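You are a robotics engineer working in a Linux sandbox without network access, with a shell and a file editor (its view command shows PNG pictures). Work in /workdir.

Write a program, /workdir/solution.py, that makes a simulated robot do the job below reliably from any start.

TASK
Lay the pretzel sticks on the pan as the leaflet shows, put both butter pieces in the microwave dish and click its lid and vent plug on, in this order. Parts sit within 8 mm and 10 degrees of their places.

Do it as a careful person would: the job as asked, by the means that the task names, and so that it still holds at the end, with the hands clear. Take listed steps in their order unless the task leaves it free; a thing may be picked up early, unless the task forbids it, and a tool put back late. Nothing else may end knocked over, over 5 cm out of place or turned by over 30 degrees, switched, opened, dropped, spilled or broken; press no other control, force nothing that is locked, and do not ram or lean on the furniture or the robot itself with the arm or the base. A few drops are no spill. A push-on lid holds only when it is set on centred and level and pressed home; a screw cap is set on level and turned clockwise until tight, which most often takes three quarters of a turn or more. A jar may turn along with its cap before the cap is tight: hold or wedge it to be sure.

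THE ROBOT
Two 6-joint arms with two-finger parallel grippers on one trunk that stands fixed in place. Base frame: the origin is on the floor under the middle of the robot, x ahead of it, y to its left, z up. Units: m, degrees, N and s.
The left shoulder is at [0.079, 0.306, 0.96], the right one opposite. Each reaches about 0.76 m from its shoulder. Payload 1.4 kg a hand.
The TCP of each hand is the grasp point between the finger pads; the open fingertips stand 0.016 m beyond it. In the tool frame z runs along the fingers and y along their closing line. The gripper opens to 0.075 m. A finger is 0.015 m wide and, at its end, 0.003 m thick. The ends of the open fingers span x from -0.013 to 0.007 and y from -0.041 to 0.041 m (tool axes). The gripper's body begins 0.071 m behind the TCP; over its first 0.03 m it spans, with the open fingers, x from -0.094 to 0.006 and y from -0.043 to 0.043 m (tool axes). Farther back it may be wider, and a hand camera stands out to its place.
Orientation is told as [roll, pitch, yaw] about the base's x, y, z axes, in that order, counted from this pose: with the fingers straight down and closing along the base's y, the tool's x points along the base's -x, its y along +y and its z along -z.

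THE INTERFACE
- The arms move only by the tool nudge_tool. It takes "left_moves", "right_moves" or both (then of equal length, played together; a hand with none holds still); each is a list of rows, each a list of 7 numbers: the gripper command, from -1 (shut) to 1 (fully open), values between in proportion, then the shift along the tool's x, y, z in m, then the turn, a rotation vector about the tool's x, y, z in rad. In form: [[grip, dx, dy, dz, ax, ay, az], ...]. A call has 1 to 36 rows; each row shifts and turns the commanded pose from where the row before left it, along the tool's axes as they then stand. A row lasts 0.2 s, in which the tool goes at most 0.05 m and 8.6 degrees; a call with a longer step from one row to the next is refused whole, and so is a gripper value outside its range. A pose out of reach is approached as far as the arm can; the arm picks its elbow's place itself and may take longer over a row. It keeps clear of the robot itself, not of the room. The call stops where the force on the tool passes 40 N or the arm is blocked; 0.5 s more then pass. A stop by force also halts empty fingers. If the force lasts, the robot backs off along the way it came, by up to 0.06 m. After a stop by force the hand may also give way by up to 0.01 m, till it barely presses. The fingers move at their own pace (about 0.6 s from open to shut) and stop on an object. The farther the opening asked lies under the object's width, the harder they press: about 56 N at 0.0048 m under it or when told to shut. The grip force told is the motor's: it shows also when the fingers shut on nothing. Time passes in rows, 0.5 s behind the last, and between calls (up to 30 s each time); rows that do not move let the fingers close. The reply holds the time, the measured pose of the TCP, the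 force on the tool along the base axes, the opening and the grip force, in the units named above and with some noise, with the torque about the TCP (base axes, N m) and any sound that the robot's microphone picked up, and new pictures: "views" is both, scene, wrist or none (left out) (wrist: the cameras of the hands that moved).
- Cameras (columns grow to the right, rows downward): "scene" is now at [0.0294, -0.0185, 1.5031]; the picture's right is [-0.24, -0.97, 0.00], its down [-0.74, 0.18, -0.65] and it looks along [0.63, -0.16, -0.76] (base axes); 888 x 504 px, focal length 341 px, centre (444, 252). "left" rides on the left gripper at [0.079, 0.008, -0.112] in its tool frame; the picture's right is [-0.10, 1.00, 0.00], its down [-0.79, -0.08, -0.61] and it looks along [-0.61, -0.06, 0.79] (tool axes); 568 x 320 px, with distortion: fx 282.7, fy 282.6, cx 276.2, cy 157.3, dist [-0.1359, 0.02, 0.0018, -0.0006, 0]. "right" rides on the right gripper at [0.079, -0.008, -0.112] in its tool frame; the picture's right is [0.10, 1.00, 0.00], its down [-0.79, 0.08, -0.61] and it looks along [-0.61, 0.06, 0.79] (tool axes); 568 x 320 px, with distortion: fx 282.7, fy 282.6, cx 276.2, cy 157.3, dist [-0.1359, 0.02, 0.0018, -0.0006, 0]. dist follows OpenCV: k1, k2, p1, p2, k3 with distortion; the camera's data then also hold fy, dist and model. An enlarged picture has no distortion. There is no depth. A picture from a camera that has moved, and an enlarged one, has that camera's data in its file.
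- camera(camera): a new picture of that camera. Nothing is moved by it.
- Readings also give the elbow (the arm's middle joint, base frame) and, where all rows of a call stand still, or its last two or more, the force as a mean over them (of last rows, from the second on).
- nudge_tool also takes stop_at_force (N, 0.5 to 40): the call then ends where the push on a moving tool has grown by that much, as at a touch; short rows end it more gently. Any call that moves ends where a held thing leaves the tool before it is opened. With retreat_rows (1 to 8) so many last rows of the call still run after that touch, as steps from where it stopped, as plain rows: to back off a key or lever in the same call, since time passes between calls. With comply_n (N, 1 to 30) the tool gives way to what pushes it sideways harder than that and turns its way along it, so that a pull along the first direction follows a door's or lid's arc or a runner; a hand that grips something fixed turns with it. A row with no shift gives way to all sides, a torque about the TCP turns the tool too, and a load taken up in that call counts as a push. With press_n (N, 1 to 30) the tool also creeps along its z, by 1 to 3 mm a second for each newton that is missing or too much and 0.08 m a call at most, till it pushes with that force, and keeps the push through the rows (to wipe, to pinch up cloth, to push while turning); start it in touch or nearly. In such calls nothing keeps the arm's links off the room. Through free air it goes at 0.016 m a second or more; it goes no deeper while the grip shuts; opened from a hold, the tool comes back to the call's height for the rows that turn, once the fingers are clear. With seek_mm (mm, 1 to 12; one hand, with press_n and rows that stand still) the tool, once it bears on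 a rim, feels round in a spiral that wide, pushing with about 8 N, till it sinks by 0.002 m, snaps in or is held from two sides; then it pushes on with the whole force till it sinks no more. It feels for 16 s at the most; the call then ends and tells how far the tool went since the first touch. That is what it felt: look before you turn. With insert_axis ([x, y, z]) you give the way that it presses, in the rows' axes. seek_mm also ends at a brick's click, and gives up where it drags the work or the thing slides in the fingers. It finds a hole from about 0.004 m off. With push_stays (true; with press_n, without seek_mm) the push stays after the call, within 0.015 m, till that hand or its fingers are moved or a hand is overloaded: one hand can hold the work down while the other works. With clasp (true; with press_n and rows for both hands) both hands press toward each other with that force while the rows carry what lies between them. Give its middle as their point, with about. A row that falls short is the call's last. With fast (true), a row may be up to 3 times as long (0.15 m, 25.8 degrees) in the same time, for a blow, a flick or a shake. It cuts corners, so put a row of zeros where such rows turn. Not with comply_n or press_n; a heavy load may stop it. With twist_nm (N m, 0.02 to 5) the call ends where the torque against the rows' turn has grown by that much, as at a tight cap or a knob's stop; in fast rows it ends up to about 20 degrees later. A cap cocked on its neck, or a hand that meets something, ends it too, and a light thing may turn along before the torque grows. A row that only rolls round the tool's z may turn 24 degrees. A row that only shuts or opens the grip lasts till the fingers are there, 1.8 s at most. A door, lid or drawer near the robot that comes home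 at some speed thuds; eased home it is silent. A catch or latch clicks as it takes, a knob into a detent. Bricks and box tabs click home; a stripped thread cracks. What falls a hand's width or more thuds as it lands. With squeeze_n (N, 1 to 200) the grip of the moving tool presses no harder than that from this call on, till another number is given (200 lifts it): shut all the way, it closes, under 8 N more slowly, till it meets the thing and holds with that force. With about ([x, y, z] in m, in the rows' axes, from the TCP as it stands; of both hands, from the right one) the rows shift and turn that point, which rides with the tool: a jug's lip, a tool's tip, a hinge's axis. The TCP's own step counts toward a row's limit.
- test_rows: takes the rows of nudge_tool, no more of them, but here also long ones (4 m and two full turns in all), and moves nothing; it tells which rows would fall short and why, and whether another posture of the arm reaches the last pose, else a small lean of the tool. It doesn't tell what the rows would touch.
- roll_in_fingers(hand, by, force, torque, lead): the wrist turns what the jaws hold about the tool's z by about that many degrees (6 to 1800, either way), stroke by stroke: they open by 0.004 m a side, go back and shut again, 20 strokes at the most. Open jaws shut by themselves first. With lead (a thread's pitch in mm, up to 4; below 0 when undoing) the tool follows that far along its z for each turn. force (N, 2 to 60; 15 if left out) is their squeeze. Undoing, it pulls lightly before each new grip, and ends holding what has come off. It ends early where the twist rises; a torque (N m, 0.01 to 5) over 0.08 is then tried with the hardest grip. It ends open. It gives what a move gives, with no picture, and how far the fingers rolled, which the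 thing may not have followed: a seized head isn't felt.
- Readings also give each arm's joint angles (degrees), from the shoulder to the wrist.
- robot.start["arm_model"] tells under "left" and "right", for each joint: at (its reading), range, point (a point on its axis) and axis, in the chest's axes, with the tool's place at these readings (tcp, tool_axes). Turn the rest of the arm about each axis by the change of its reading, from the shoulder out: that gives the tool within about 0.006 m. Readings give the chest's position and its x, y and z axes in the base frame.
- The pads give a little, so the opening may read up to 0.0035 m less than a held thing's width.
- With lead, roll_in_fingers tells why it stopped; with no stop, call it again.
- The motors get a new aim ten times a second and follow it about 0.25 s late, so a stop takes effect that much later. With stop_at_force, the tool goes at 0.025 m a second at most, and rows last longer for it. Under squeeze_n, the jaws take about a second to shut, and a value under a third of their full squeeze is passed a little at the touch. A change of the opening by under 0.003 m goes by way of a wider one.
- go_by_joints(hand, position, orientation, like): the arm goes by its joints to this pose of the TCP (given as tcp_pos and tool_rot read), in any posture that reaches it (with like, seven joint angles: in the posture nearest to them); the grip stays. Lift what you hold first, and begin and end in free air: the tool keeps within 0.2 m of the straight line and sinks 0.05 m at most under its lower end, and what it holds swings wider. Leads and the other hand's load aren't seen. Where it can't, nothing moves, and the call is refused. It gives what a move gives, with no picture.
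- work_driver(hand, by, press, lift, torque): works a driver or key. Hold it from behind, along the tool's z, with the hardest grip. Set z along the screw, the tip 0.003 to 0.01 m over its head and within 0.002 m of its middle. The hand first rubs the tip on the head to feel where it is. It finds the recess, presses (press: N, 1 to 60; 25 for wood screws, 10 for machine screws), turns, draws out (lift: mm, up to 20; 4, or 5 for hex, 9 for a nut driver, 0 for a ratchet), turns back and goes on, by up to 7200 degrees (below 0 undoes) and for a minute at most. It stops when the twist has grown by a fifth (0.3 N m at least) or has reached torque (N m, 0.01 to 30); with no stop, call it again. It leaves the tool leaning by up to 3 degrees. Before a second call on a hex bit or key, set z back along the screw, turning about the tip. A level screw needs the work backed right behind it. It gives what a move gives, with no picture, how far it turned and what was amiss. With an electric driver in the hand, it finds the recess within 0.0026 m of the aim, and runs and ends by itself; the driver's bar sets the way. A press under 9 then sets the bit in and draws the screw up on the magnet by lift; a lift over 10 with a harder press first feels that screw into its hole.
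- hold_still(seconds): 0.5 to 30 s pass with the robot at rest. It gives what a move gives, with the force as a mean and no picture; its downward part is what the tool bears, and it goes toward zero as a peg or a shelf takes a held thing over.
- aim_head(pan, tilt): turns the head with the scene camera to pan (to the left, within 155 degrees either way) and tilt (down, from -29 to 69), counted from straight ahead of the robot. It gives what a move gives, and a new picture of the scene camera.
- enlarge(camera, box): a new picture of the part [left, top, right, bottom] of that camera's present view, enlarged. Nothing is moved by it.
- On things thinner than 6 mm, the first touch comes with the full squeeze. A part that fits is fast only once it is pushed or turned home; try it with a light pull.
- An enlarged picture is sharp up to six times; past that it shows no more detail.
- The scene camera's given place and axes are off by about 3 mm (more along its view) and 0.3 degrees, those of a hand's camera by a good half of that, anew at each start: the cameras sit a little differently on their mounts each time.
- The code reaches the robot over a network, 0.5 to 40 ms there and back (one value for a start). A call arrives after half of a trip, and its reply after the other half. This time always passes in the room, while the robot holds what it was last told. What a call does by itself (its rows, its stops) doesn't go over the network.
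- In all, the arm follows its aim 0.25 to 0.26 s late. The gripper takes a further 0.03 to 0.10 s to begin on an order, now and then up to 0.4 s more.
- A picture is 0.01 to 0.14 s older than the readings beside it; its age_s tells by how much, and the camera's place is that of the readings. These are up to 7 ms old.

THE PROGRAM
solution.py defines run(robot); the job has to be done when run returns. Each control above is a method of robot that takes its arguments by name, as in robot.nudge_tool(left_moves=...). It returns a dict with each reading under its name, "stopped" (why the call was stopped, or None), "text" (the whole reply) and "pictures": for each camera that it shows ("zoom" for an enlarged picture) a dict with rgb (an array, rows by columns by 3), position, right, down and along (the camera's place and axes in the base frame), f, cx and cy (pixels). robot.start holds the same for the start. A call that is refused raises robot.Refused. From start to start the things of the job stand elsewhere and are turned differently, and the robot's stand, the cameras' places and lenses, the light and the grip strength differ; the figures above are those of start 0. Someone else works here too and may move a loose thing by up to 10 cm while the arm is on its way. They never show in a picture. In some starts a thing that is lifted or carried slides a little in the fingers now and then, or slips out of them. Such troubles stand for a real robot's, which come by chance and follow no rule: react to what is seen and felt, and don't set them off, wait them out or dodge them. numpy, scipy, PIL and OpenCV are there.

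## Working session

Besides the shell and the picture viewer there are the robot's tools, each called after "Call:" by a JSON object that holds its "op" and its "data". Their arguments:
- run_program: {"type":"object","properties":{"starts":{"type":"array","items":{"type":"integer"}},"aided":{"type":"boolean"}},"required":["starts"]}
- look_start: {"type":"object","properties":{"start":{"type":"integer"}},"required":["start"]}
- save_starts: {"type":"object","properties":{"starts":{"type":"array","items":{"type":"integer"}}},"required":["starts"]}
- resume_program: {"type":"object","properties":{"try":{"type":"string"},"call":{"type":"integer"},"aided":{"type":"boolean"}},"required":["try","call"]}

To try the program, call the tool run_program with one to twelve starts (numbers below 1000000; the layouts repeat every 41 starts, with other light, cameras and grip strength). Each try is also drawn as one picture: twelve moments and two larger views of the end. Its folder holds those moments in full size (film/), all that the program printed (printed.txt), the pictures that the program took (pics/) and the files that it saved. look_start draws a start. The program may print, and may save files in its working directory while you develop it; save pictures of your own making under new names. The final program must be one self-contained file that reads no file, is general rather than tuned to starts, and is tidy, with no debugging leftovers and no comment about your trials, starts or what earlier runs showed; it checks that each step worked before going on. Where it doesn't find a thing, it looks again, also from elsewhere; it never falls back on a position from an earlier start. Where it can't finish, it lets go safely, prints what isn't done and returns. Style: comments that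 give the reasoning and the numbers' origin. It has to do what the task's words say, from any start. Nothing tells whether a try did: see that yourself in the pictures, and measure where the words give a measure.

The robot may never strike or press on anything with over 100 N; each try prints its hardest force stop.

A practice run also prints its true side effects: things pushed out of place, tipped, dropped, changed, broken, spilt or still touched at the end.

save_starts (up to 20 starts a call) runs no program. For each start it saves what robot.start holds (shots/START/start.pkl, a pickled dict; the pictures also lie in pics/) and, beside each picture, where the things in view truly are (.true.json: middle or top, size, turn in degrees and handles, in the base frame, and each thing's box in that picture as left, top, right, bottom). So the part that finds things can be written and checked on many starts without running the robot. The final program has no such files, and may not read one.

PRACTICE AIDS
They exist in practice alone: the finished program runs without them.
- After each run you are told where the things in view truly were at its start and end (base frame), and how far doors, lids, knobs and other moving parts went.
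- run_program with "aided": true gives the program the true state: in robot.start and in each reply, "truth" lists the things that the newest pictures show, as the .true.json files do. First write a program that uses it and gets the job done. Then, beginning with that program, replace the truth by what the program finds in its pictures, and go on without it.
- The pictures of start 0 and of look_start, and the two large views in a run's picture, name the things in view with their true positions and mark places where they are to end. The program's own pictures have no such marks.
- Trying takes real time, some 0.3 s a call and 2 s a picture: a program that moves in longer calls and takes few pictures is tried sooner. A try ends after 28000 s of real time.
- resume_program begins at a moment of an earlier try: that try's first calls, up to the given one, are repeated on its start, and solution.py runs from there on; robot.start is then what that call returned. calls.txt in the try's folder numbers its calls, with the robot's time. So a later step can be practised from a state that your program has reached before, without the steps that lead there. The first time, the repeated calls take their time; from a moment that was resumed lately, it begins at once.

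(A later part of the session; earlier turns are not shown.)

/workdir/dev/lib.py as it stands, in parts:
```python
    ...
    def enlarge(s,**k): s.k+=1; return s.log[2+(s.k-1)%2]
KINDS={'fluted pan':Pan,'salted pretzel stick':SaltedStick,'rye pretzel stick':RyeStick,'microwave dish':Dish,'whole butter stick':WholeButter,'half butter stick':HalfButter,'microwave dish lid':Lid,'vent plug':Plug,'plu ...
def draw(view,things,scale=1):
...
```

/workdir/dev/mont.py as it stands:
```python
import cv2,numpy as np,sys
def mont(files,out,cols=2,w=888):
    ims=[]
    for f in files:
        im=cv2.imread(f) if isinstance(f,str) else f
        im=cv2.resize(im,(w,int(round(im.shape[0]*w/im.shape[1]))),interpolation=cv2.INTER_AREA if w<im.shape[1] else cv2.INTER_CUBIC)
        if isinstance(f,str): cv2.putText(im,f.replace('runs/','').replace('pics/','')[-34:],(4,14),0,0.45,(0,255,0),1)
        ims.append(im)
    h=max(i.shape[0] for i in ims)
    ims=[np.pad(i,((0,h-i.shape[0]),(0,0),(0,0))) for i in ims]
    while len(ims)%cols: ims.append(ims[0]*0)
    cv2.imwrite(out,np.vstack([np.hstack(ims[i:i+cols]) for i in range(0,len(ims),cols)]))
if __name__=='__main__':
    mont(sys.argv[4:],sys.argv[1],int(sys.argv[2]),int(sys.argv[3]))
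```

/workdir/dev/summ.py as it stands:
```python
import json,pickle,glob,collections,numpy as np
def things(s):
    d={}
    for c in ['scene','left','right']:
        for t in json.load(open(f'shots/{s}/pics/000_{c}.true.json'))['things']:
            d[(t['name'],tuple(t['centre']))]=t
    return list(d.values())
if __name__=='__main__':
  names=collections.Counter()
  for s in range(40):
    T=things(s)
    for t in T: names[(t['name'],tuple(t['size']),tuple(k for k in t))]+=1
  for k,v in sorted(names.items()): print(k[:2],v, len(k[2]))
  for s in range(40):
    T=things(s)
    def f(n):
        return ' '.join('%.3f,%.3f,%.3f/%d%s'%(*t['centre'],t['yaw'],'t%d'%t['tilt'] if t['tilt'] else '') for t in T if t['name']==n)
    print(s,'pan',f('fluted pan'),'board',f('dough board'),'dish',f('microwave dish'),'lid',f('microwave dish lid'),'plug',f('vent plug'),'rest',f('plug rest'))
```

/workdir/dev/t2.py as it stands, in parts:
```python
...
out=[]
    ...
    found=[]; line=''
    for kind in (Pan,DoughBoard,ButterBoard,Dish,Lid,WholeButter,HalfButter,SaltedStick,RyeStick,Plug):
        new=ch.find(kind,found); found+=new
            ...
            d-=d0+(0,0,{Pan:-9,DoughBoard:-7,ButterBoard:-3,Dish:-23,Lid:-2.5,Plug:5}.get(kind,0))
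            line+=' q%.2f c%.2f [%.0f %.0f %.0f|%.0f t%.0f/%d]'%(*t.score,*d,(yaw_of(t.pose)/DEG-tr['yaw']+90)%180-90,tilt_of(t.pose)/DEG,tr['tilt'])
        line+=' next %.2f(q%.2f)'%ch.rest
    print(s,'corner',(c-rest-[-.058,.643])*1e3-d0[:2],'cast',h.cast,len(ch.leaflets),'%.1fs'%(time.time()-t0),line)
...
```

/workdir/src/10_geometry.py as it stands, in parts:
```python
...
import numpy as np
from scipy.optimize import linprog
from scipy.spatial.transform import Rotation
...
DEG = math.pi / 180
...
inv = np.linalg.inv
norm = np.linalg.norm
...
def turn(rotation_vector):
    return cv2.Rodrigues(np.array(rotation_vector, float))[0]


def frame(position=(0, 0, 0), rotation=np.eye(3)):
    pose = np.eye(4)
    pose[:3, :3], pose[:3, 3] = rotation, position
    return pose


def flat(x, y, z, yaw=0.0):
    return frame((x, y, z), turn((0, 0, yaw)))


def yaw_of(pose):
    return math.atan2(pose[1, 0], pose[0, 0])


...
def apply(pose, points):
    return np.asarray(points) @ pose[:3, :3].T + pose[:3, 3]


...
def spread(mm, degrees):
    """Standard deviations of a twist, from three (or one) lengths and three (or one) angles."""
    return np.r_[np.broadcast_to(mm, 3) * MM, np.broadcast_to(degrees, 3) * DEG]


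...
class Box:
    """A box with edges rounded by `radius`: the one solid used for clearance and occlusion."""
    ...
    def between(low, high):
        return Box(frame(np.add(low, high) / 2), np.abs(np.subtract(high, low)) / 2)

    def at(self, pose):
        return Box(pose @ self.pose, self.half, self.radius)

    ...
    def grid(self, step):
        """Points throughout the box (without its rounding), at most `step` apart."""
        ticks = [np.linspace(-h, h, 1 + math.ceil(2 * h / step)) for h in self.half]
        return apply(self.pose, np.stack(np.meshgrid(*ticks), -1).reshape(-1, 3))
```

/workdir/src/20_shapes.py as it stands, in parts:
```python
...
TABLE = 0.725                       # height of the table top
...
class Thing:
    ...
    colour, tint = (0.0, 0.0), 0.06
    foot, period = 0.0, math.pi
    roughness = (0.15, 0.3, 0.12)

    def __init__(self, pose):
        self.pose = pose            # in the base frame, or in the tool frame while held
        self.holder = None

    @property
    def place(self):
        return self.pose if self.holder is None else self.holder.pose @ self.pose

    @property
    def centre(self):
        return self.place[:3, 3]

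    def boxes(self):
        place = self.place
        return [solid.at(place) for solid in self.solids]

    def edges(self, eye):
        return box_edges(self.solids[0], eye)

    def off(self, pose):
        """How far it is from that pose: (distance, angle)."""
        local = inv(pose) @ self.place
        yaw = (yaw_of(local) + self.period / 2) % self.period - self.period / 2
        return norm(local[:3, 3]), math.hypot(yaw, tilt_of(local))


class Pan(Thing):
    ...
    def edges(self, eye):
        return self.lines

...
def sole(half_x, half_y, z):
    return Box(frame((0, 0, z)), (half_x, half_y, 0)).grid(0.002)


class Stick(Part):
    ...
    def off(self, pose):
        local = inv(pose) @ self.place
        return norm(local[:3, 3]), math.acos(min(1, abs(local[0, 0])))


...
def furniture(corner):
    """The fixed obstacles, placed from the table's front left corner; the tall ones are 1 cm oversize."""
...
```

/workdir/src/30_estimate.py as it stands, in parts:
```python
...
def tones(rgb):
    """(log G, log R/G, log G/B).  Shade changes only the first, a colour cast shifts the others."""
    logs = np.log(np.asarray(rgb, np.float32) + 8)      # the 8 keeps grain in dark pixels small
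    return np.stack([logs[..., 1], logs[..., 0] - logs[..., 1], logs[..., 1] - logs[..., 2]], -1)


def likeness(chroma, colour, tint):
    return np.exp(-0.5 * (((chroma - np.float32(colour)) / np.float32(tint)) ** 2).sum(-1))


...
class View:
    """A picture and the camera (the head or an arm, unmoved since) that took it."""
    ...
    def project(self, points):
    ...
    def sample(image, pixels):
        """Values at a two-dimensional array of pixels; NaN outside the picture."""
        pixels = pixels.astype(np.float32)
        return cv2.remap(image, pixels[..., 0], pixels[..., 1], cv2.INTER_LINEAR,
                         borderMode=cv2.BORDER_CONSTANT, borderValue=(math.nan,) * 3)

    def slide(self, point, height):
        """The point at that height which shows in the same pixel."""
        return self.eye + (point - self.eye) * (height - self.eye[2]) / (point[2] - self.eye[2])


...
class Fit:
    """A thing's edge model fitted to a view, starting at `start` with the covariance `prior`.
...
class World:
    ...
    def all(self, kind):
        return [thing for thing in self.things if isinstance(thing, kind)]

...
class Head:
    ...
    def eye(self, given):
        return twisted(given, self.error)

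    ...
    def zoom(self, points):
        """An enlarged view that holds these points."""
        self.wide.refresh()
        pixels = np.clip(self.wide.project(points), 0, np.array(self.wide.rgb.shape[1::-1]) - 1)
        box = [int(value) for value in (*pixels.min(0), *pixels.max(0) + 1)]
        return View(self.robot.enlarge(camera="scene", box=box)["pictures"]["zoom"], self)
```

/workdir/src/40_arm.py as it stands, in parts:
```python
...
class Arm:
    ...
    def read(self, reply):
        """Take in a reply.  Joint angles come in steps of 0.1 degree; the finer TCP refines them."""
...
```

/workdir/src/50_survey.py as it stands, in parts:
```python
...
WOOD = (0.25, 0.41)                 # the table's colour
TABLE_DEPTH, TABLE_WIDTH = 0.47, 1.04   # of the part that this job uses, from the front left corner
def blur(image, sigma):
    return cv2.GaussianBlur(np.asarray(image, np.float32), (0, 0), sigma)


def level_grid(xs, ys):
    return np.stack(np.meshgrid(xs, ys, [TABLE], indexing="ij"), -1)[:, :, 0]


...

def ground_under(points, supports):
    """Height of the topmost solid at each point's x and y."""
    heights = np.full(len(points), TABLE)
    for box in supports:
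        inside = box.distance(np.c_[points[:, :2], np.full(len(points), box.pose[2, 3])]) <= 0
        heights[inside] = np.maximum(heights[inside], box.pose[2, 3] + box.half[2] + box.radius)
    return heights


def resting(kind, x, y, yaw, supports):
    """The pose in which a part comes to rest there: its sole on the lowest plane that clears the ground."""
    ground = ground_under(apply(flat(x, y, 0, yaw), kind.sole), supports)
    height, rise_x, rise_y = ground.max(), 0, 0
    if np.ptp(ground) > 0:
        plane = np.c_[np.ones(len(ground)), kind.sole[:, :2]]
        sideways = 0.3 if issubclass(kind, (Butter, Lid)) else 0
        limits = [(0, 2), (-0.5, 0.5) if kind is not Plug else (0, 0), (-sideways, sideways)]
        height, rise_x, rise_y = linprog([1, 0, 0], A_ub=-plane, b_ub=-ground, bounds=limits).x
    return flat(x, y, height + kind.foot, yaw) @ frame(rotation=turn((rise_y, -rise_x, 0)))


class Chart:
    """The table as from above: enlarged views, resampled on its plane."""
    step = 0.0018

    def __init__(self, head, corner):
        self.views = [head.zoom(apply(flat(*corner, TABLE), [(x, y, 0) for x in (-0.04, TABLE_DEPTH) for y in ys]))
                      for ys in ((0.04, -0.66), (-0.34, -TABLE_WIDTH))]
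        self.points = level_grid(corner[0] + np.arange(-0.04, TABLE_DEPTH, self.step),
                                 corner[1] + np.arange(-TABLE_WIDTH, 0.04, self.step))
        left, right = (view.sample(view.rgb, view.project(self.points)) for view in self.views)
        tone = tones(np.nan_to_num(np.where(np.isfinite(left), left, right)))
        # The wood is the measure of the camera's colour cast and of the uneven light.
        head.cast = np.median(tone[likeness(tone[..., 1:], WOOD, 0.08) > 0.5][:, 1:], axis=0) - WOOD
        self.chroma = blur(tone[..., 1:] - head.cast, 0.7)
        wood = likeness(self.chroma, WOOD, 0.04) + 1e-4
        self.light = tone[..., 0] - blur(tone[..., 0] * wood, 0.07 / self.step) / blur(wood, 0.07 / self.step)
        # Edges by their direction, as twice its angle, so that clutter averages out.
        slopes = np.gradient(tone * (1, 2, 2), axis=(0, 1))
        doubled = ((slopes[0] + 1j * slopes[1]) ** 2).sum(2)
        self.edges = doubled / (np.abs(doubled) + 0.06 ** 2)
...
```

```bash
cd /workdir && sed -i "s/'plug rest':PlugRest,//" dev/lib.py && python3 dev/t2.py 32 28 14
```

```text
32 corner [-3.88  -5.866] cast [-0.013  0.021] 2 13.9s 
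  Pan         q0.74 c0.91 [0 0 -0|-0 t0/0] next 0.42(q0.53)
  DoughBoard  q0.73 c0.78 [0 -2 -0|-0 t0/0] next 0.49(q0.68)
  ButterBoard q0.38 c0.77 [93 -24 -0|-8 t0/0] next 0.27(q0.35)
  Dish        q0.79 c0.56 [-2 1 -0|-0 t0/0] next 0.26(q0.39)
  Lid         q0.28 c0.91 [-33 16 36|-4 t17/0] next 0.01(q0.18)
  WholeButter q0.78 c0.98 [1 -1 -6|-0 t0/0] next 0.01(q0.51)
  HalfButter  q0.72 c0.95 [1 1 -4|0 t0/7] next 0.05(q0.24)
  SaltedStick q0.68 c0.79 [1 -0 -1|1 t0/0] q0.43 c0.85 [5 2 -1|-0 t0/0] q0.32 c0.85 [2 1 -1|0 t0/0] q0.29 c0.81 [2 0 -1|1 t0/0] next 0.08(q0.20)
  RyeStick    q0.46 c0.87 [-0 -0 -1|0 t0/0] q0.40 c0.87 [-0 -1 -1|0 t0/0] q0.34 c0.86 [1 0 -1|-0 t0/0] next 0.12(q0.26)
  Plug        q0.27 c0.90 [35 46 -6|58 t0/0] next 0.22(q0.24)
28 corner [-5.449 -2.558] cast [0.011 0.009] 2 15.3s 
  Pan         q0.68 c0.98 [0 0 -0|0 t0/0] next 0.42(q0.51)
  DoughBoard  q0.66 c0.72 [-2 3 -0|-0 t0/0] next 0.37(q0.56)
  ButterBoard q0.46 c0.69 [96 -17 -0|-0 t0/0] next 0.24(q0.39)
  Dish        q0.87 c0.70 [-1 -2 -0|0 t0/0] next 0.42(q0.69)
  Lid         q0.41 c0.92 [-31 10 37|1 t17/0] next 0.01(q0.15)
  WholeButter q0.77 c0.99 [1 -4 -6|-0 t0/0] next 0.13(q0.24)
  HalfButter  q0.82 c0.90 [1 -2 -6|0 t0/0] next 0.02(q0.16)
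  SaltedStick q0.68 c0.94 [-2 1 -1|0 t0/0] q0.67 c0.93 [-2 2 -1|0 t0/0] q0.52 c0.81 [2 4 -1|-1 t0/0] q0.34 c0.83 [-1 5 -1|-0 t0/0] next 0.18(q0.32)
  RyeStick    q0.46 c0.84 [-1 3 -1|0 t0/0] q0.39 c0.89 [-0 2 -1|-0 t0/0] q0.29 c0.86 [-1 4 -1|-0 t0/0] next 0.15(q0.33)
  Plug        q0.89 c0.95 [-3 1 0|71 t0/0] next 0.40(q0.41)
14 corner [-4.075 -8.12 ] cast [-0.057  0.002] 2 15.9s 
  Pan         q0.83 c0.92 [0 0 -0|-0 t0/0] next 0.34(q0.40)
  DoughBoard  q0.72 c0.86 [-1 2 -0|-0 t0/0] next 0.55(q0.71)
  ButterBoard q0.48 c0.80 [-2 -0 -0|0 t0/0] next 0.34(q0.47)
  Dish        q0.75 c0.70 [-1 -0 -0|0 t0/0] next 0.33(q0.54)
  Lid         q0.74 c0.98 [-2 0 0|-0 t0/0] next 0.00(q0.25)
  WholeButter q0.68 c0.85 [-1 0 -0|-0 t10/10] next 0.28(q0.55)
  HalfButter  q0.79 c0.98 [0 -1 0|-1 t0/0] next 0.05(q0.18)
  SaltedStick q0.38 c0.79 [2 5 -1|-0 t0/0] q0.35 c0.83 [0 1 -1|0 t0/0] q0.30 c0.82 [0 1 -1|1 t0/0] q0.29 c0.81 [2 4 -1|-0 t0/0] next 0.12(q0.24)
  RyeStick    q0.49 c0.91 [-0 1 -1|-0 t0/0] q0.43 c0.88 [1 3 -1|0 t0/108] q0.36 c0.81 [1 2 -1|0 t0/0] next 0.27(q0.28)
  Plug        q0.76 c0.79 [-0 1 0|-53 t0/0] next 0.32(q0.32)
```

View /tmp/m.png

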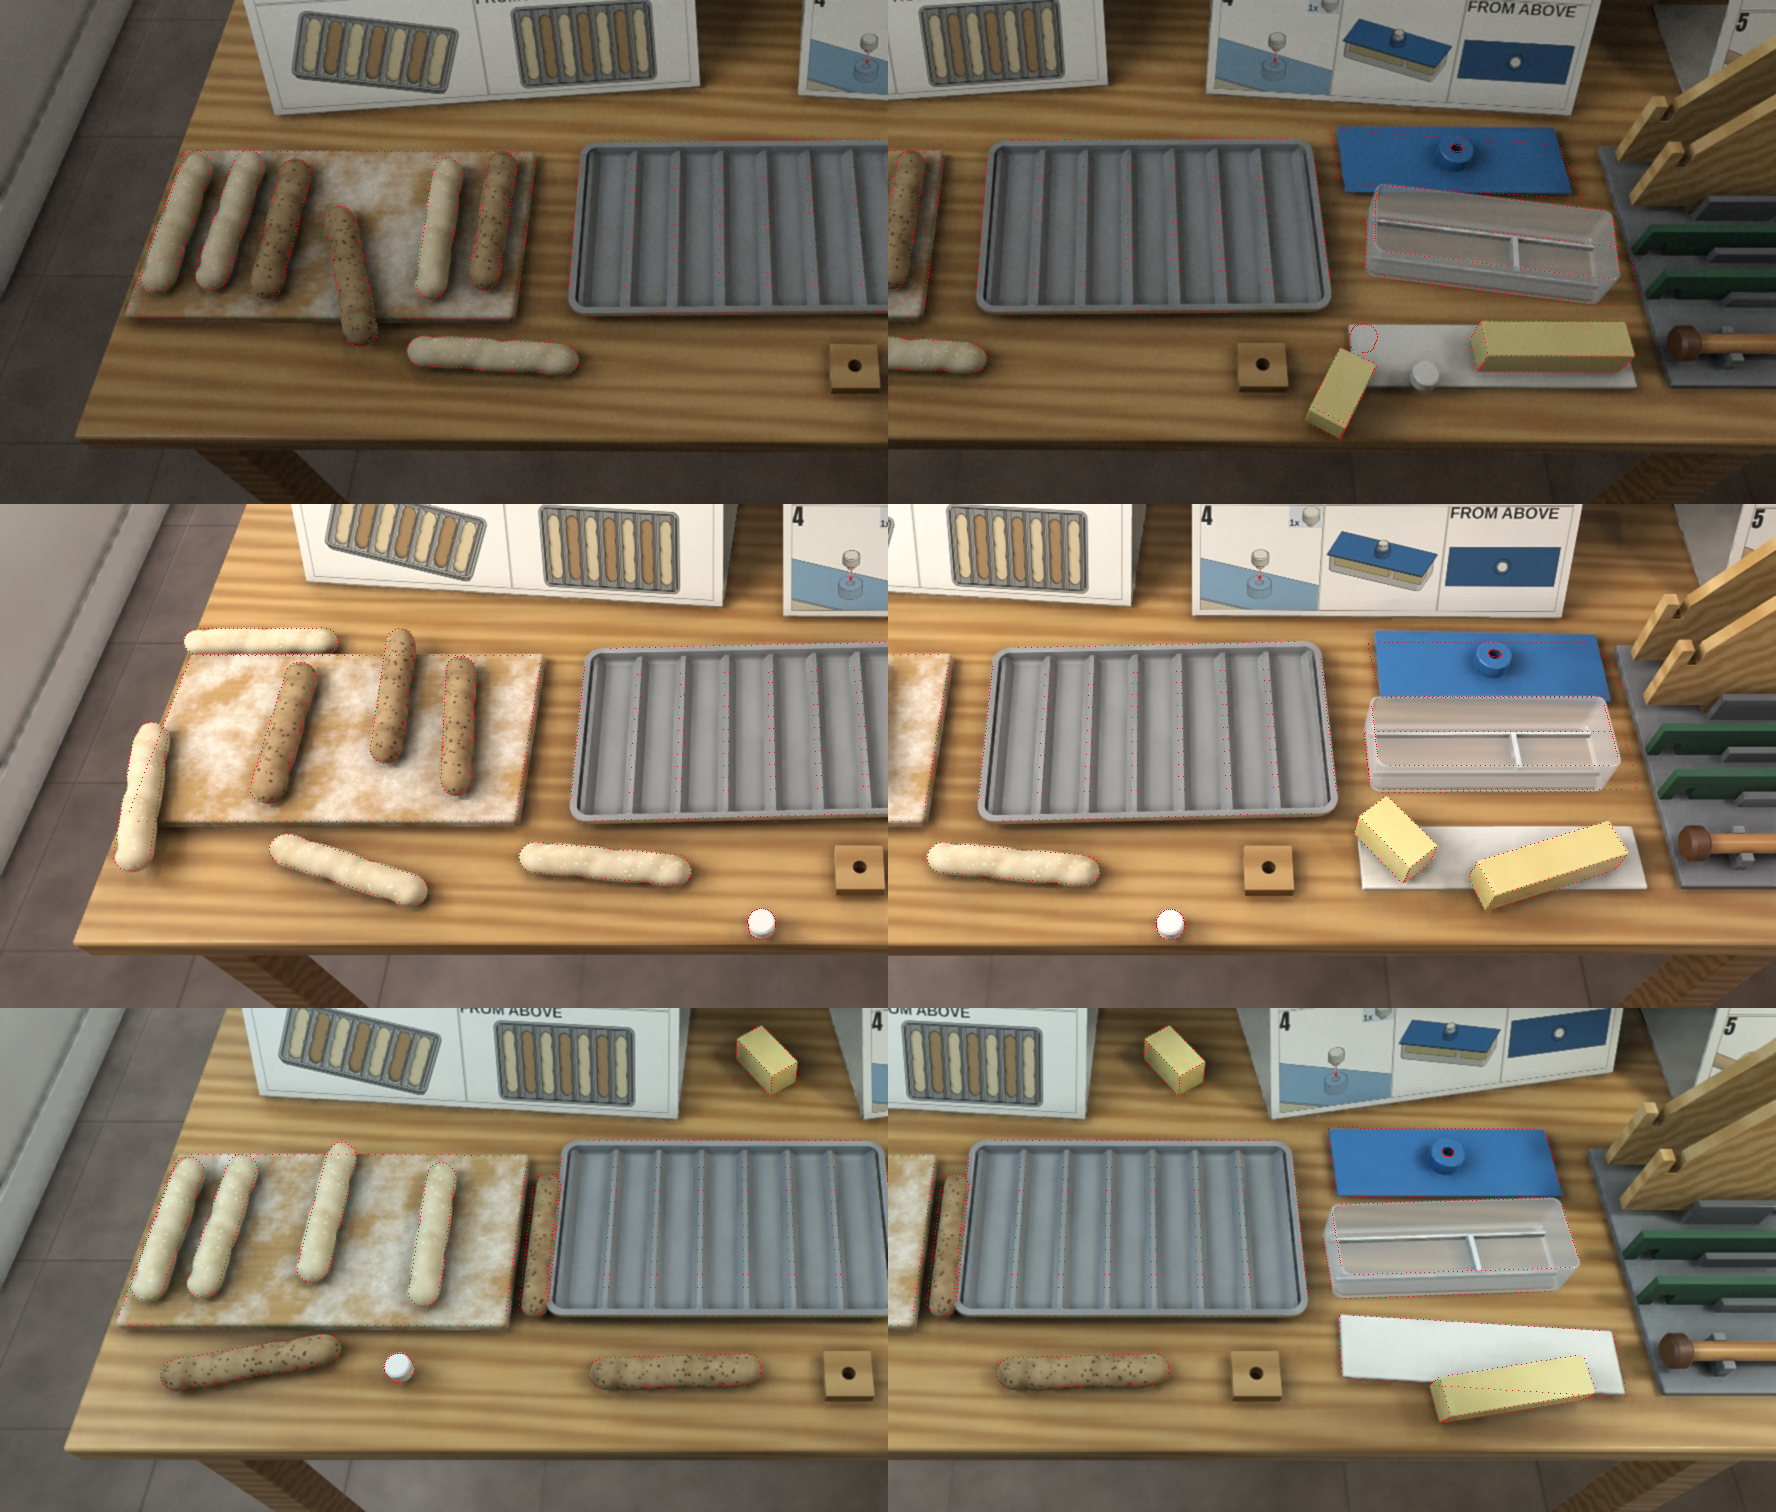

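```bash
cd /workdir && python3 - <<'E'
p='src/50_survey.py'; s=open(p).read()
a=s.index('def ground_under')
s=s[:a]+'''def ground_under(points, supports):
    """Height of the topmost solid at each point's x and y."""
    heights, middle = np.full(len(points), TABLE), points.mean(0)
    for box in supports:
        if box.distance(middle) < 0.13:
            inside = box.distance(np.c_[points[:, :2], np.full(len(points), box.pose[2, 3])]) <= 0
            heights[inside] = np.maximum(heights[inside], box.top)
    return heights


def resting(kind, x, y, yaw, supports):
    """The pose in which a part comes to rest there: its sole on the lowest plane that clears the ground."""
    ground = ground_under(apply(flat(x, y, TABLE, yaw), kind.sole), supports)
    height, rise_x, rise_y = ground.max(), 0, 0
    if np.ptp(ground) > 0 and kind is not Plug:
        corners = np.array([(1, *corner, level) for level in np.unique(ground)
                            for corner in cv2.convexHull(np.float32(kind.sole[ground == level, :2]))[:, 0]])
        sideways = 0 if issubclass(kind, Stick) else 0.7
        height, rise_x, rise_y = linprog([1, 0, 0], A_ub=-corners[:, :3], b_ub=-corners[:, 3],
                                         bounds=[(0, 2), (-0.7, 0.7), (-sideways, sideways)]).x
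    return flat(x, y, height + kind.foot, yaw) @ frame(rotation=turn(np.arctan((rise_y, -rise_x, 0))))


def specks(view):
    """Density of small dark spots: where brightness curves upward in every direction."""
    (xx, xy), (_, yy) = map(np.gradient, np.gradient(np.log(view.rgb.sum(2) + 24)))
    return blur((xx + yy) / 2 - np.hypot((xx - yy) / 2, xy) > 0.02, 3)


class Chart:
    """The table as from above: enlarged views, resampled on its plane."""
    step = 0.002

    def __init__(self, head, corner):
        self.head, self.corner = head, corner
        self.views = [head.zoom(apply(flat(*corner, TABLE), [(x, y, 0) for x in (-0.04, TABLE_DEPTH) for y in ys]))
                      for ys in ((0.04, -0.66), (-0.34, -TABLE_WIDTH))]
        self.points = level_grid(corner[0] + np.arange(-0.04, TABLE_DEPTH, self.step),
                                 corner[1] + np.arange(-TABLE_WIDTH, 0.04, self.step))
        left, right = (view.sample(np.dstack([view.rgb, specks(view)]), view.project(self.points))
                       for view in self.views)
        layers = np.nan_to_num(np.where(np.isfinite(left), left, right))
        tone, self.specks = tones(layers[..., :3]), np.minimum(layers[..., 3] / 0.05, 1)
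        # The wood is the measure of the camera's colour cast and of the uneven light.
        head.cast = np.median(tone[likeness(tone[..., 1:], WOOD, 0.08) > 0.5][:, 1:], axis=0) - WOOD
        self.chroma = blur(tone[..., 1:] - head.cast, 0.7)
        wood = likeness(self.chroma, WOOD, 0.04) + 1e-4
        self.light = tone[..., 0] - blur(tone[..., 0] * wood, 0.07 / self.step) / blur(wood, 0.07 / self.step)
        # Edges by their direction, as twice its angle, so that clutter averages out.
        slopes = np.gradient(tone * (1, 2, 2), axis=(0, 1))
        doubled = ((slopes[0] + 1j * slopes[1]) ** 2).sum(2)
        self.edges = np.complex64(doubled / (np.abs(doubled) + 0.05 ** 2))
        self.open = np.ones(wood.shape, np.float32)     # where nothing has been found yet
        self.leaflets = self.find_leaflets()

    def find_leaflets(self):
        """Boxes for the cards that stand at the back, leaning away by 15 degrees or more."""
        paper = (likeness(self.chroma, (0.01, 0.03), 0.07) > 0.5) & (self.points[..., 0] > self.corner[0] + 0.3)
        boxes = []
        for outline in cv2.findContours(np.uint8(paper), cv2.RETR_EXTERNAL, cv2.CHAIN_APPROX_NONE)[0]:
            hull = cv2.convexHull(outline)
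            if cv2.contourArea(hull) * self.step ** 2 < 0.01 or hull[..., 1].max() < len(paper) - 9:
                continue
            cv2.fillConvexPoly(self.open, hull, 0)
            corners = [self.points[row, column] for column, row in cv2.approxPolyDP(hull, 3, True)[:, 0]]
            sides = [(a, b) for a, b in zip(corners, np.roll(corners, 1, 0)) if abs(a[1] - b[1]) > 0.12]
            if sides:
                a, b = sorted(min(sides, key=lambda side: side[0][0] + side[1][0]), key=lambda end: end[1])
                foot = flat(*(a + b) / 2, math.atan2(a[0] - b[0], b[1] - a[1]))
                card = Box.between((0, -norm(b - a) / 2, 0), (0.1, norm(b - a) / 2, 0.28))
                boxes.append(card.at(foot @ frame(rotation=turn((0, 15 * DEG, 0)))))
        return boxes

    def view_of(self, point):
        return self.views[int(point[1] < self.corner[1] - TABLE_WIDTH / 2)]

    def cells(self, points):
        """Where points show on the chart, as (column, row)."""
        return (self.views[0].slide(points, TABLE) - self.points[0, 0])[:, 1::-1] / self.step

    def surface(self, kind):
        """How much each cell looks like the kind's surface, 0 to 1."""
        own = likeness(self.chroma, kind.colour, kind.tint)
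        if kind in (Plug, ButterBoard, SaltedStick):
            own *= np.clip(self.light / 0.3, 0, 1)      # brighter than the wood, unlike the pan
        if kind is RyeStick:
            own *= self.specks                          # its colour is nearly the wood's
        return own

    def leads(self, kind, surface):
        """Likely places of the kind's top face, by its surface and outline: (score, point on the table, yaw)."""
        half_x, half_y, radius, height = kind.face
        above = self.views[0].eye[2] - TABLE
        step = self.step * (above - kind.foot - height) / above
        size = [fft.next_fast_len(n + int(half_x / step)) for n in surface.shape]
        reach = int(math.hypot(half_x, half_y) / step) + 4
        ticks = np.arange(-reach, reach + 1) * step
        plane = level_grid(ticks, ticks)
        spectra = fft.fft2(self.edges, size), fft.fft2(surface * self.open, size)
        # Parts lie any way round; the pan, dish and boards stand roughly along the table.
        turns = (0, math.pi) if issubclass(kind, Part) else (60 * DEG, 120 * DEG)
        yaws, scores = np.arange(*turns, 0.008 / half_x) if half_x > radius else [0.0], []
        for yaw in yaws:
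            distance = Box(flat(0, 0, 0, yaw), (half_x - radius, half_y - radius, 9), radius).distance(plane)
            slopes = np.gradient(distance / step)
            ring, inside = np.exp(-0.5 * (distance / 0.002) ** 2), distance < -0.002
            kernels = ring * (slopes[0] - 1j * slopes[1]) ** 2 / ring.sum(), inside / inside.sum()
            outline, filled = (fft.ifft2(spectrum * fft.fft2(np.complex64(kernel), size)).real
                               for spectrum, kernel in zip(spectra, kernels))
            scores.append(np.roll(outline * filled, (-reach, -reach), (0, 1))[:surface.shape[0], :surface.shape[1]])
        best, which = np.max(scores, 0), np.argmax(scores, 0)
        peaks = np.argwhere(best == cv2.dilate(best, np.ones((9, 9))))
        peaks = sorted(map(tuple, peaks), key=lambda peak: -best[peak])[:3 + 2 * kind.count]
        return [(best[peak], self.points[peak], yaws[which[peak]]) for peak in peaks if best[peak] > best.max() / 4]

    def lay(self, kind, point, height, yaw, supports):
        """The resting pose in which the point at that height over the thing's origin shows at `point`."""
        view = self.view_of(point)
        if not issubclass(kind, Part):
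            return flat(*view.slide(point, TABLE + height)[:2], TABLE, yaw)
        # Most likely it lies on the table, a board or the floor of the pan or dish ...
        floors, z = [box for box in supports if min(box.half[:2]) > 0.015 and box.top < TABLE + 0.015], TABLE
        for _ in range(3):
            pose = resting(kind, *view.slide(point, z + height)[:2], yaw, floors)
            z = pose[2, 3]
        core = apply(pose, sole(kind.face[0] - 0.005, kind.face[1] - 0.005, -kind.foot / 2))
        if np.all(ground_under(core, supports) < core[:, 2]):
            return pose
        # ... but if something is in its way there, it lies on that: go down the line of sight.
        z = TABLE + 0.1
        while True:
            pose = resting(kind, *view.slide(point, z + height)[:2], yaw, supports)
            if pose[2, 3] > z - 0.0005:
                return pose
            z = max(pose[2, 3], z - 0.008)

    def claim(self, thing):
        """Keep later finds from making use of the thing's edges or, if it is a part, of its surface."""
        view = self.view_of(thing.centre)
        cells = self.cells(apply(thing.pose, thing.edges(apply(inv(thing.pose), view.eye))[:, :3]))
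        hull, line = cv2.convexHull(np.int32(np.round(cells))), np.zeros(self.open.shape, np.uint8)
        if isinstance(thing, Part):
            cv2.fillConvexPoly(self.open, hull, 0)
        elif isinstance(thing, ButterBoard):
            self.edges[cv2.polylines(line, [hull], True, 1, 3) > 0] = 0

    def share(self, thing, surface):
        """How much of the thing's top looks like it and isn't claimed by another."""
        half_x, half_y, _, height = thing.face
        top = apply(thing.pose, Box(frame((0, 0, height)), (half_x - 0.005, half_y - 0.006, 0)).grid(half_y / 3))
        return np.nan_to_num(View.sample(surface * self.open, self.cells(top)[None])).mean()

    def find(self, kind, others):
        """The things of one kind; `others` are those found before, on which they may lie."""
        supports = [box for other in others if not isinstance(other, (Stick, Butter)) for box in other.boxes()]
        supports.append(furniture(self.corner)[1])
        surface, guesses, found = self.surface(kind), [], []
        for score, point, yaw in self.leads(kind, surface):
            thing = kind(self.lay(kind, point, kind.face[3], yaw, supports))
            if not isinstance(thing, Part) and ground_under(thing.centre[None], supports)[0] > TABLE:
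                continue
            for _ in range(2):
                fit = Fit(self.view_of(point), thing, thing.pose, np.diag(spread((3, 3, 0), (0, 0, 3)) ** 2))
                thing.pose = self.lay(kind, fit.pose[:3, 3], 0, yaw_of(fit.pose), supports)
            guesses.append((math.sqrt(score * fit.quality), thing))
            thing.dbg = score, fit.quality
        while guesses and len(found) < kind.count:
            score, thing = max(guesses, key=lambda guess: guess[0] * self.share(guess[1], surface))
            thing.score = (score * self.share(thing, surface), *thing.dbg)
            guesses.remove((score, thing))
            found.append(thing)
            self.claim(thing)
        self.rest = max([(q * self.share(t, surface), *t.dbg) for q, t in guesses if all(t.off(f.pose)[0] > 0.004 for f in found)] + [(0, 0, 0)])
        return found
'''
open(p,'w').write(s)
p='src/10_geometry.py'; s=open(p).read()
s=s.replace('from scipy.optimize','from scipy import fft\nfrom scipy.optimize').replace('''    def at(self, pose):''','''    @property
    def top(self):
        return self.pose[2, 3] + self.half[2] + self.radius

    def at(self, pose):''')
open(p,'w').write(s)
p='src/30_estimate.py'; s=open(p).read()
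s=s.replace('''    def slide(self, point, height):
        """The point at that height which shows in the same pixel."""
        return self.eye + (point - self.eye) * (height - self.eye[2]) / (point[2] - self.eye[2])''','''    def slide(self, points, height):
        """The points at that height which show in the same pixels."""
        return self.eye + (points - self.eye) * (height - self.eye[2]) / (points[..., 2:] - self.eye[2])''').replace('(math.nan,) * 3','(math.nan,) * 4')
open(p,'w').write(s)
p='dev/t2.py'; s=open(p).read()
s=s.replace("' q%.2f c%.2f [","' %.2f(%.2f %.2f)[").replace("' next %.2f(q%.2f)'","' next %.2f(%.2f %.2f)'").replace('ButterBoard,Dish,Lid','Dish,ButterBoard,Lid')
open(p,'w').write(s)
E
python3 dev/t2.py 32 28 25 0 11; python3 -m cProfile -s tottime dev/t2.py 5 | sed -n '14,26p' | cut -c1-150
```

```text
32 corner [-3.881 -5.866] cast [-0.013  0.021] 2 5.2s 
  Pan         0.72(0.83 0.74)[0 0 -0|-0 t0/0] next 0.44(0.59 0.53)
  DoughBoard  0.49(0.55 0.73)[0 -2 -0|-0 t0/0] next 0.38(0.42 0.68)
  Dish        0.30(0.35 0.79)[-2 1 -0|-0 t0/0] next 0.12(0.19 0.33)
  ButterBoard 0.16(0.29 0.36)[-1 0 -0|1 t0/0] next 0.14(0.22 0.20)
  Lid         0.72(0.84 0.67)[-2 1 0|-0 t0/0] next 0.00(0.29 0.14)
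  WholeButter 0.47(0.33 0.71)[-2 2 0|-0 t0/0] next 0.15(0.20 0.32)
  HalfButter  0.62(0.52 0.81)[-1 2 -1|-0 t7/7] next 0.01(0.14 0.32)
  SaltedStick 0.50(0.59 0.68)[1 -0 -1|1 t0/0] 0.38(0.58 0.43)[5 2 -1|-0 t0/0] 0.30(0.51 0.32)[2 1 -1|0 t0/0] 0.28(0.45 0.30)[2 0 -1|1 t0/0] next 0.00(0.41 0.39)
  RyeStick    0.24(0.37 0.45)[-0 -0 -1|0 t0/0] 0.23(0.32 0.40)[-0 -1 -1|0 t0/0] 0.18(0.33 0.33)[1 0 -1|-0 t0/0] next 0.04(0.14 0.17)
  Plug        0.25(0.33 0.23)[-2 2 0|58 t0/0] next 0.22(0.23 0.34)
28 corner [-5.449 -2.558] cast [0.011 0.009] 2 3.9s 
  Pan         0.75(0.87 0.68)[0 0 -0|0 t0/0] next 0.47(0.64 0.52)
  DoughBoard  0.41(0.48 0.66)[-2 3 -0|-0 t0/0] next 0.28(0.36 0.47)
  Dish        0.42(0.43 0.87)[-1 -2 -0|0 t0/0] next 0.29(0.31 0.69)
  ButterBoard 0.09(0.19 0.39)[-1 -2 -0|-1 t0/0] next 0.00(0.00 0.00)
  Lid         0.67(0.79 0.61)[-0 -3 0|-1 t0/0] next 0.00(0.41 0.24)
  WholeButter 0.64(0.54 0.78)[-2 -2 0|0 t0/0] next 0.10(0.15 0.25)
  HalfButter  0.48(0.36 0.80)[-2 -1 0|-0 t0/0] next 0.04(0.11 0.18)
  SaltedStick 0.64(0.71 0.68)[-2 1 -1|0 t0/0] 0.61(0.66 0.67)[-2 2 -1|0 t0/0] 0.36(0.51 0.52)[2 4 -1|-1 t0/0] 0.35(0.52 0.34)[-1 5 -1|-0 t0/0] next 0.17(0.28 0.32)
  RyeStick    0.25(0.33 0.46)[-1 3 -0|0 t0/0] 0.20(0.31 0.40)[-1 2 -1|-0 t0/0] 0.13(0.22 0.29)[-1 4 -1|-0 t0/0] next 0.00(0.10 0.20)
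  Plug        0.77(0.74 0.89)[-3 1 0|71 t0/0] next 0.20(0.20 0.27)
25 corner [-1.693 -8.485] cast [-0.001  0.027] 2 4.1s 
  Pan         0.80(0.87 0.84)[0 0 -0|0 t0/0] next 0.44(0.49 0.59)
  DoughBoard  0.45(0.54 0.68)[-2 -2 -0|-0 t0/0] next 0.32(0.45 0.53)
  Dish        0.51(0.52 0.77)[1 -0 -0|1 t0/0] next 0.25(0.33 0.45)
  ButterBoard 0.30(0.43 0.58)[1 -1 -0|1 t0/0] next 0.18(0.30 0.38)
  Lid         0.82(0.90 0.80)[1 -0 0|0 t0/0] next 0.00(0.51 0.43)
  WholeButter 0.59(0.57 0.72)[1 0 0|-0 t0/0] next 0.11(0.20 0.23)
  HalfButter  0.69(0.67 0.75)[-1 -0 0|1 t0/0] next 0.00(0.19 0.25)
  SaltedStick 0.61(0.66 0.66)[-1 -1 -1|1 t0/0] 0.46(0.62 0.42)[0 -0 -1|-1 t0/0] 0.44(0.57 0.37)[-1 -1 -1|0 t0/0] 0.42(0.64 0.36)[-1 -2 -1|0 t0/0] next 0.12(0.20 0.26)
  RyeStick    0.22(0.37 0.41)[-1 -1 -1|0 t0/0] 0.22(0.34 0.44)[3 -1 -1|-0 t0/0] 0.18(0.31 0.35)[-2 -1 -1|-1 t0/0] next 0.00(0.00 0.00)
  Plug        0.35(0.42 0.34)[-0 2 1|-59 t0/64] next 0.14(0.25 0.12)
0 corner [-3.408 -6.595] cast [-0.024 -0.05 ] 2 3.6s 
  Pan         0.82(0.86 0.88)[0 0 -0|-0 t0/0] next 0.38(0.54 0.36)
  DoughBoard  0.44(0.49 0.64)[-2 -0 -0|0 t0/0] next 0.34(0.42 0.56)
  Dish        0.36(0.37 0.89)[-0 -0 -0|0 t0/0] next 0.25(0.30 0.63)
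  ButterBoard next 0.00(0.00 0.00)
  Lid         0.70(0.87 0.59)[-1 -0 0|0 t0/0] next 0.00(0.46 0.27)
  WholeButter 0.60(0.63 0.76)[2 -4 -6|0 t0/0] next 0.20(0.42 0.49)
  HalfButter  0.54(0.53 0.67)[2 -3 -6|-0 t0/0] next 0.00(0.21 0.22)
  SaltedStick 0.57(0.64 0.70)[-1 1 -1|-0 t0/0] 0.53(0.68 0.49)[-0 2 -1|1 t0/0] 0.49(0.65 0.44)[0 1 -1|-0 t0/0] 0.46(0.63 0.39)[0 2 -1|1 t0/0] next 0.14(0.21 0.30)
  RyeStick    0.33(0.44 0.56)[-1 1 -1|1 t0/0] 0.31(0.38 0.52)[-1 1 -1|1 t0/0] 0.20(0.30 0.40)[1 1 1|0 t9/9] next 0.00(0.29 0.39)
  Plug        0.74(0.74 0.88)[-1 0 0|-46 t0/0] next 0.29(0.31 0.33)
11 corner [ -1.614 -11.614] cast [-0.026 -0.038] 2 3.7s 
  Pan         0.55(0.77 0.48)[0 0 -0|0 t0/0] next 0.35(0.52 0.40)
  DoughBoard  0.49(0.61 0.59)[-1 -5 -0|-0 t0/0] next 0.38(0.48 0.57)
  Dish        0.29(0.39 0.69)[-1 1 -0|0 t0/0] next 0.24(0.32 0.58)
  ButterBoard next 0.00(0.00 0.00)
  Lid         0.73(0.91 0.61)[-2 2 0|-0 t0/0] next 0.00(0.53 0.35)
  WholeButter 0.62(0.65 0.72)[2 -1 -6|0 t0/0] next 0.16(0.31 0.51)
  HalfButter  0.45(0.41 0.68)[2 -0 -6|0 t0/0] next 0.00(0.11 0.29)
  SaltedStick 0.45(0.63 0.42)[3 -1 -1|-0 t0/0] 0.37(0.58 0.35)[-0 -3 -1|-0 t0/0] 0.35(0.56 0.34)[0 -4 -1|1 t0/0] 0.34(0.54 0.34)[-4 -3 -1|-0 t0/0] next 0.08(0.17 0.24)
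  RyeStick    0.29(0.38 0.59)[1 -2 -1|-0 t0/0] 0.22(0.38 0.36)[-0 -4 -1|-0 t0/0] 0.21(0.29 0.48)[0 -2 -0|-1 t10/10] next 0.03(0.11 0.19)
  Plug        0.62(0.70 0.78)[-0 -0 0|-75 t0/0] next 0.23(0.23 0.33)
   Ordered by: internal time

   ncalls  tottime  percall  cumtime  percall filename:lineno(function)
     87/2    3.686    0.042    3.616    1.808 _highs_wrapper.py:306(check_option)
      860    1.160    0.001    1.160    0.001 {built-in method scipy.fft._pocketfft.pypocketfft.c2c}
    38752    0.701    0.000    0.701    0.000 {method 'reduce' of 'numpy.ufunc' objects}
      878    0.440    0.001    1.496    0.002 30_estimate.py:62(match_edges)
     3651    0.256    0.000    0.256    0.000 {remap}
     3547    0.187    0.000    0.297    0.000 30_estimate.py:41(project)
      889    0.134    0.000    0.134    0.000 {method 'argmax' of 'numpy.ndarray' objects}
      100    0.121    0.001    2.730    0.027 30_estimate.py:107(__init__)
     3512    0.117    0.000    0.330    0.000 30_estimate.py:68(<genexpr>)
       10    0.117    0.012    2.019    0.202 50_survey.py:121(leads)
```

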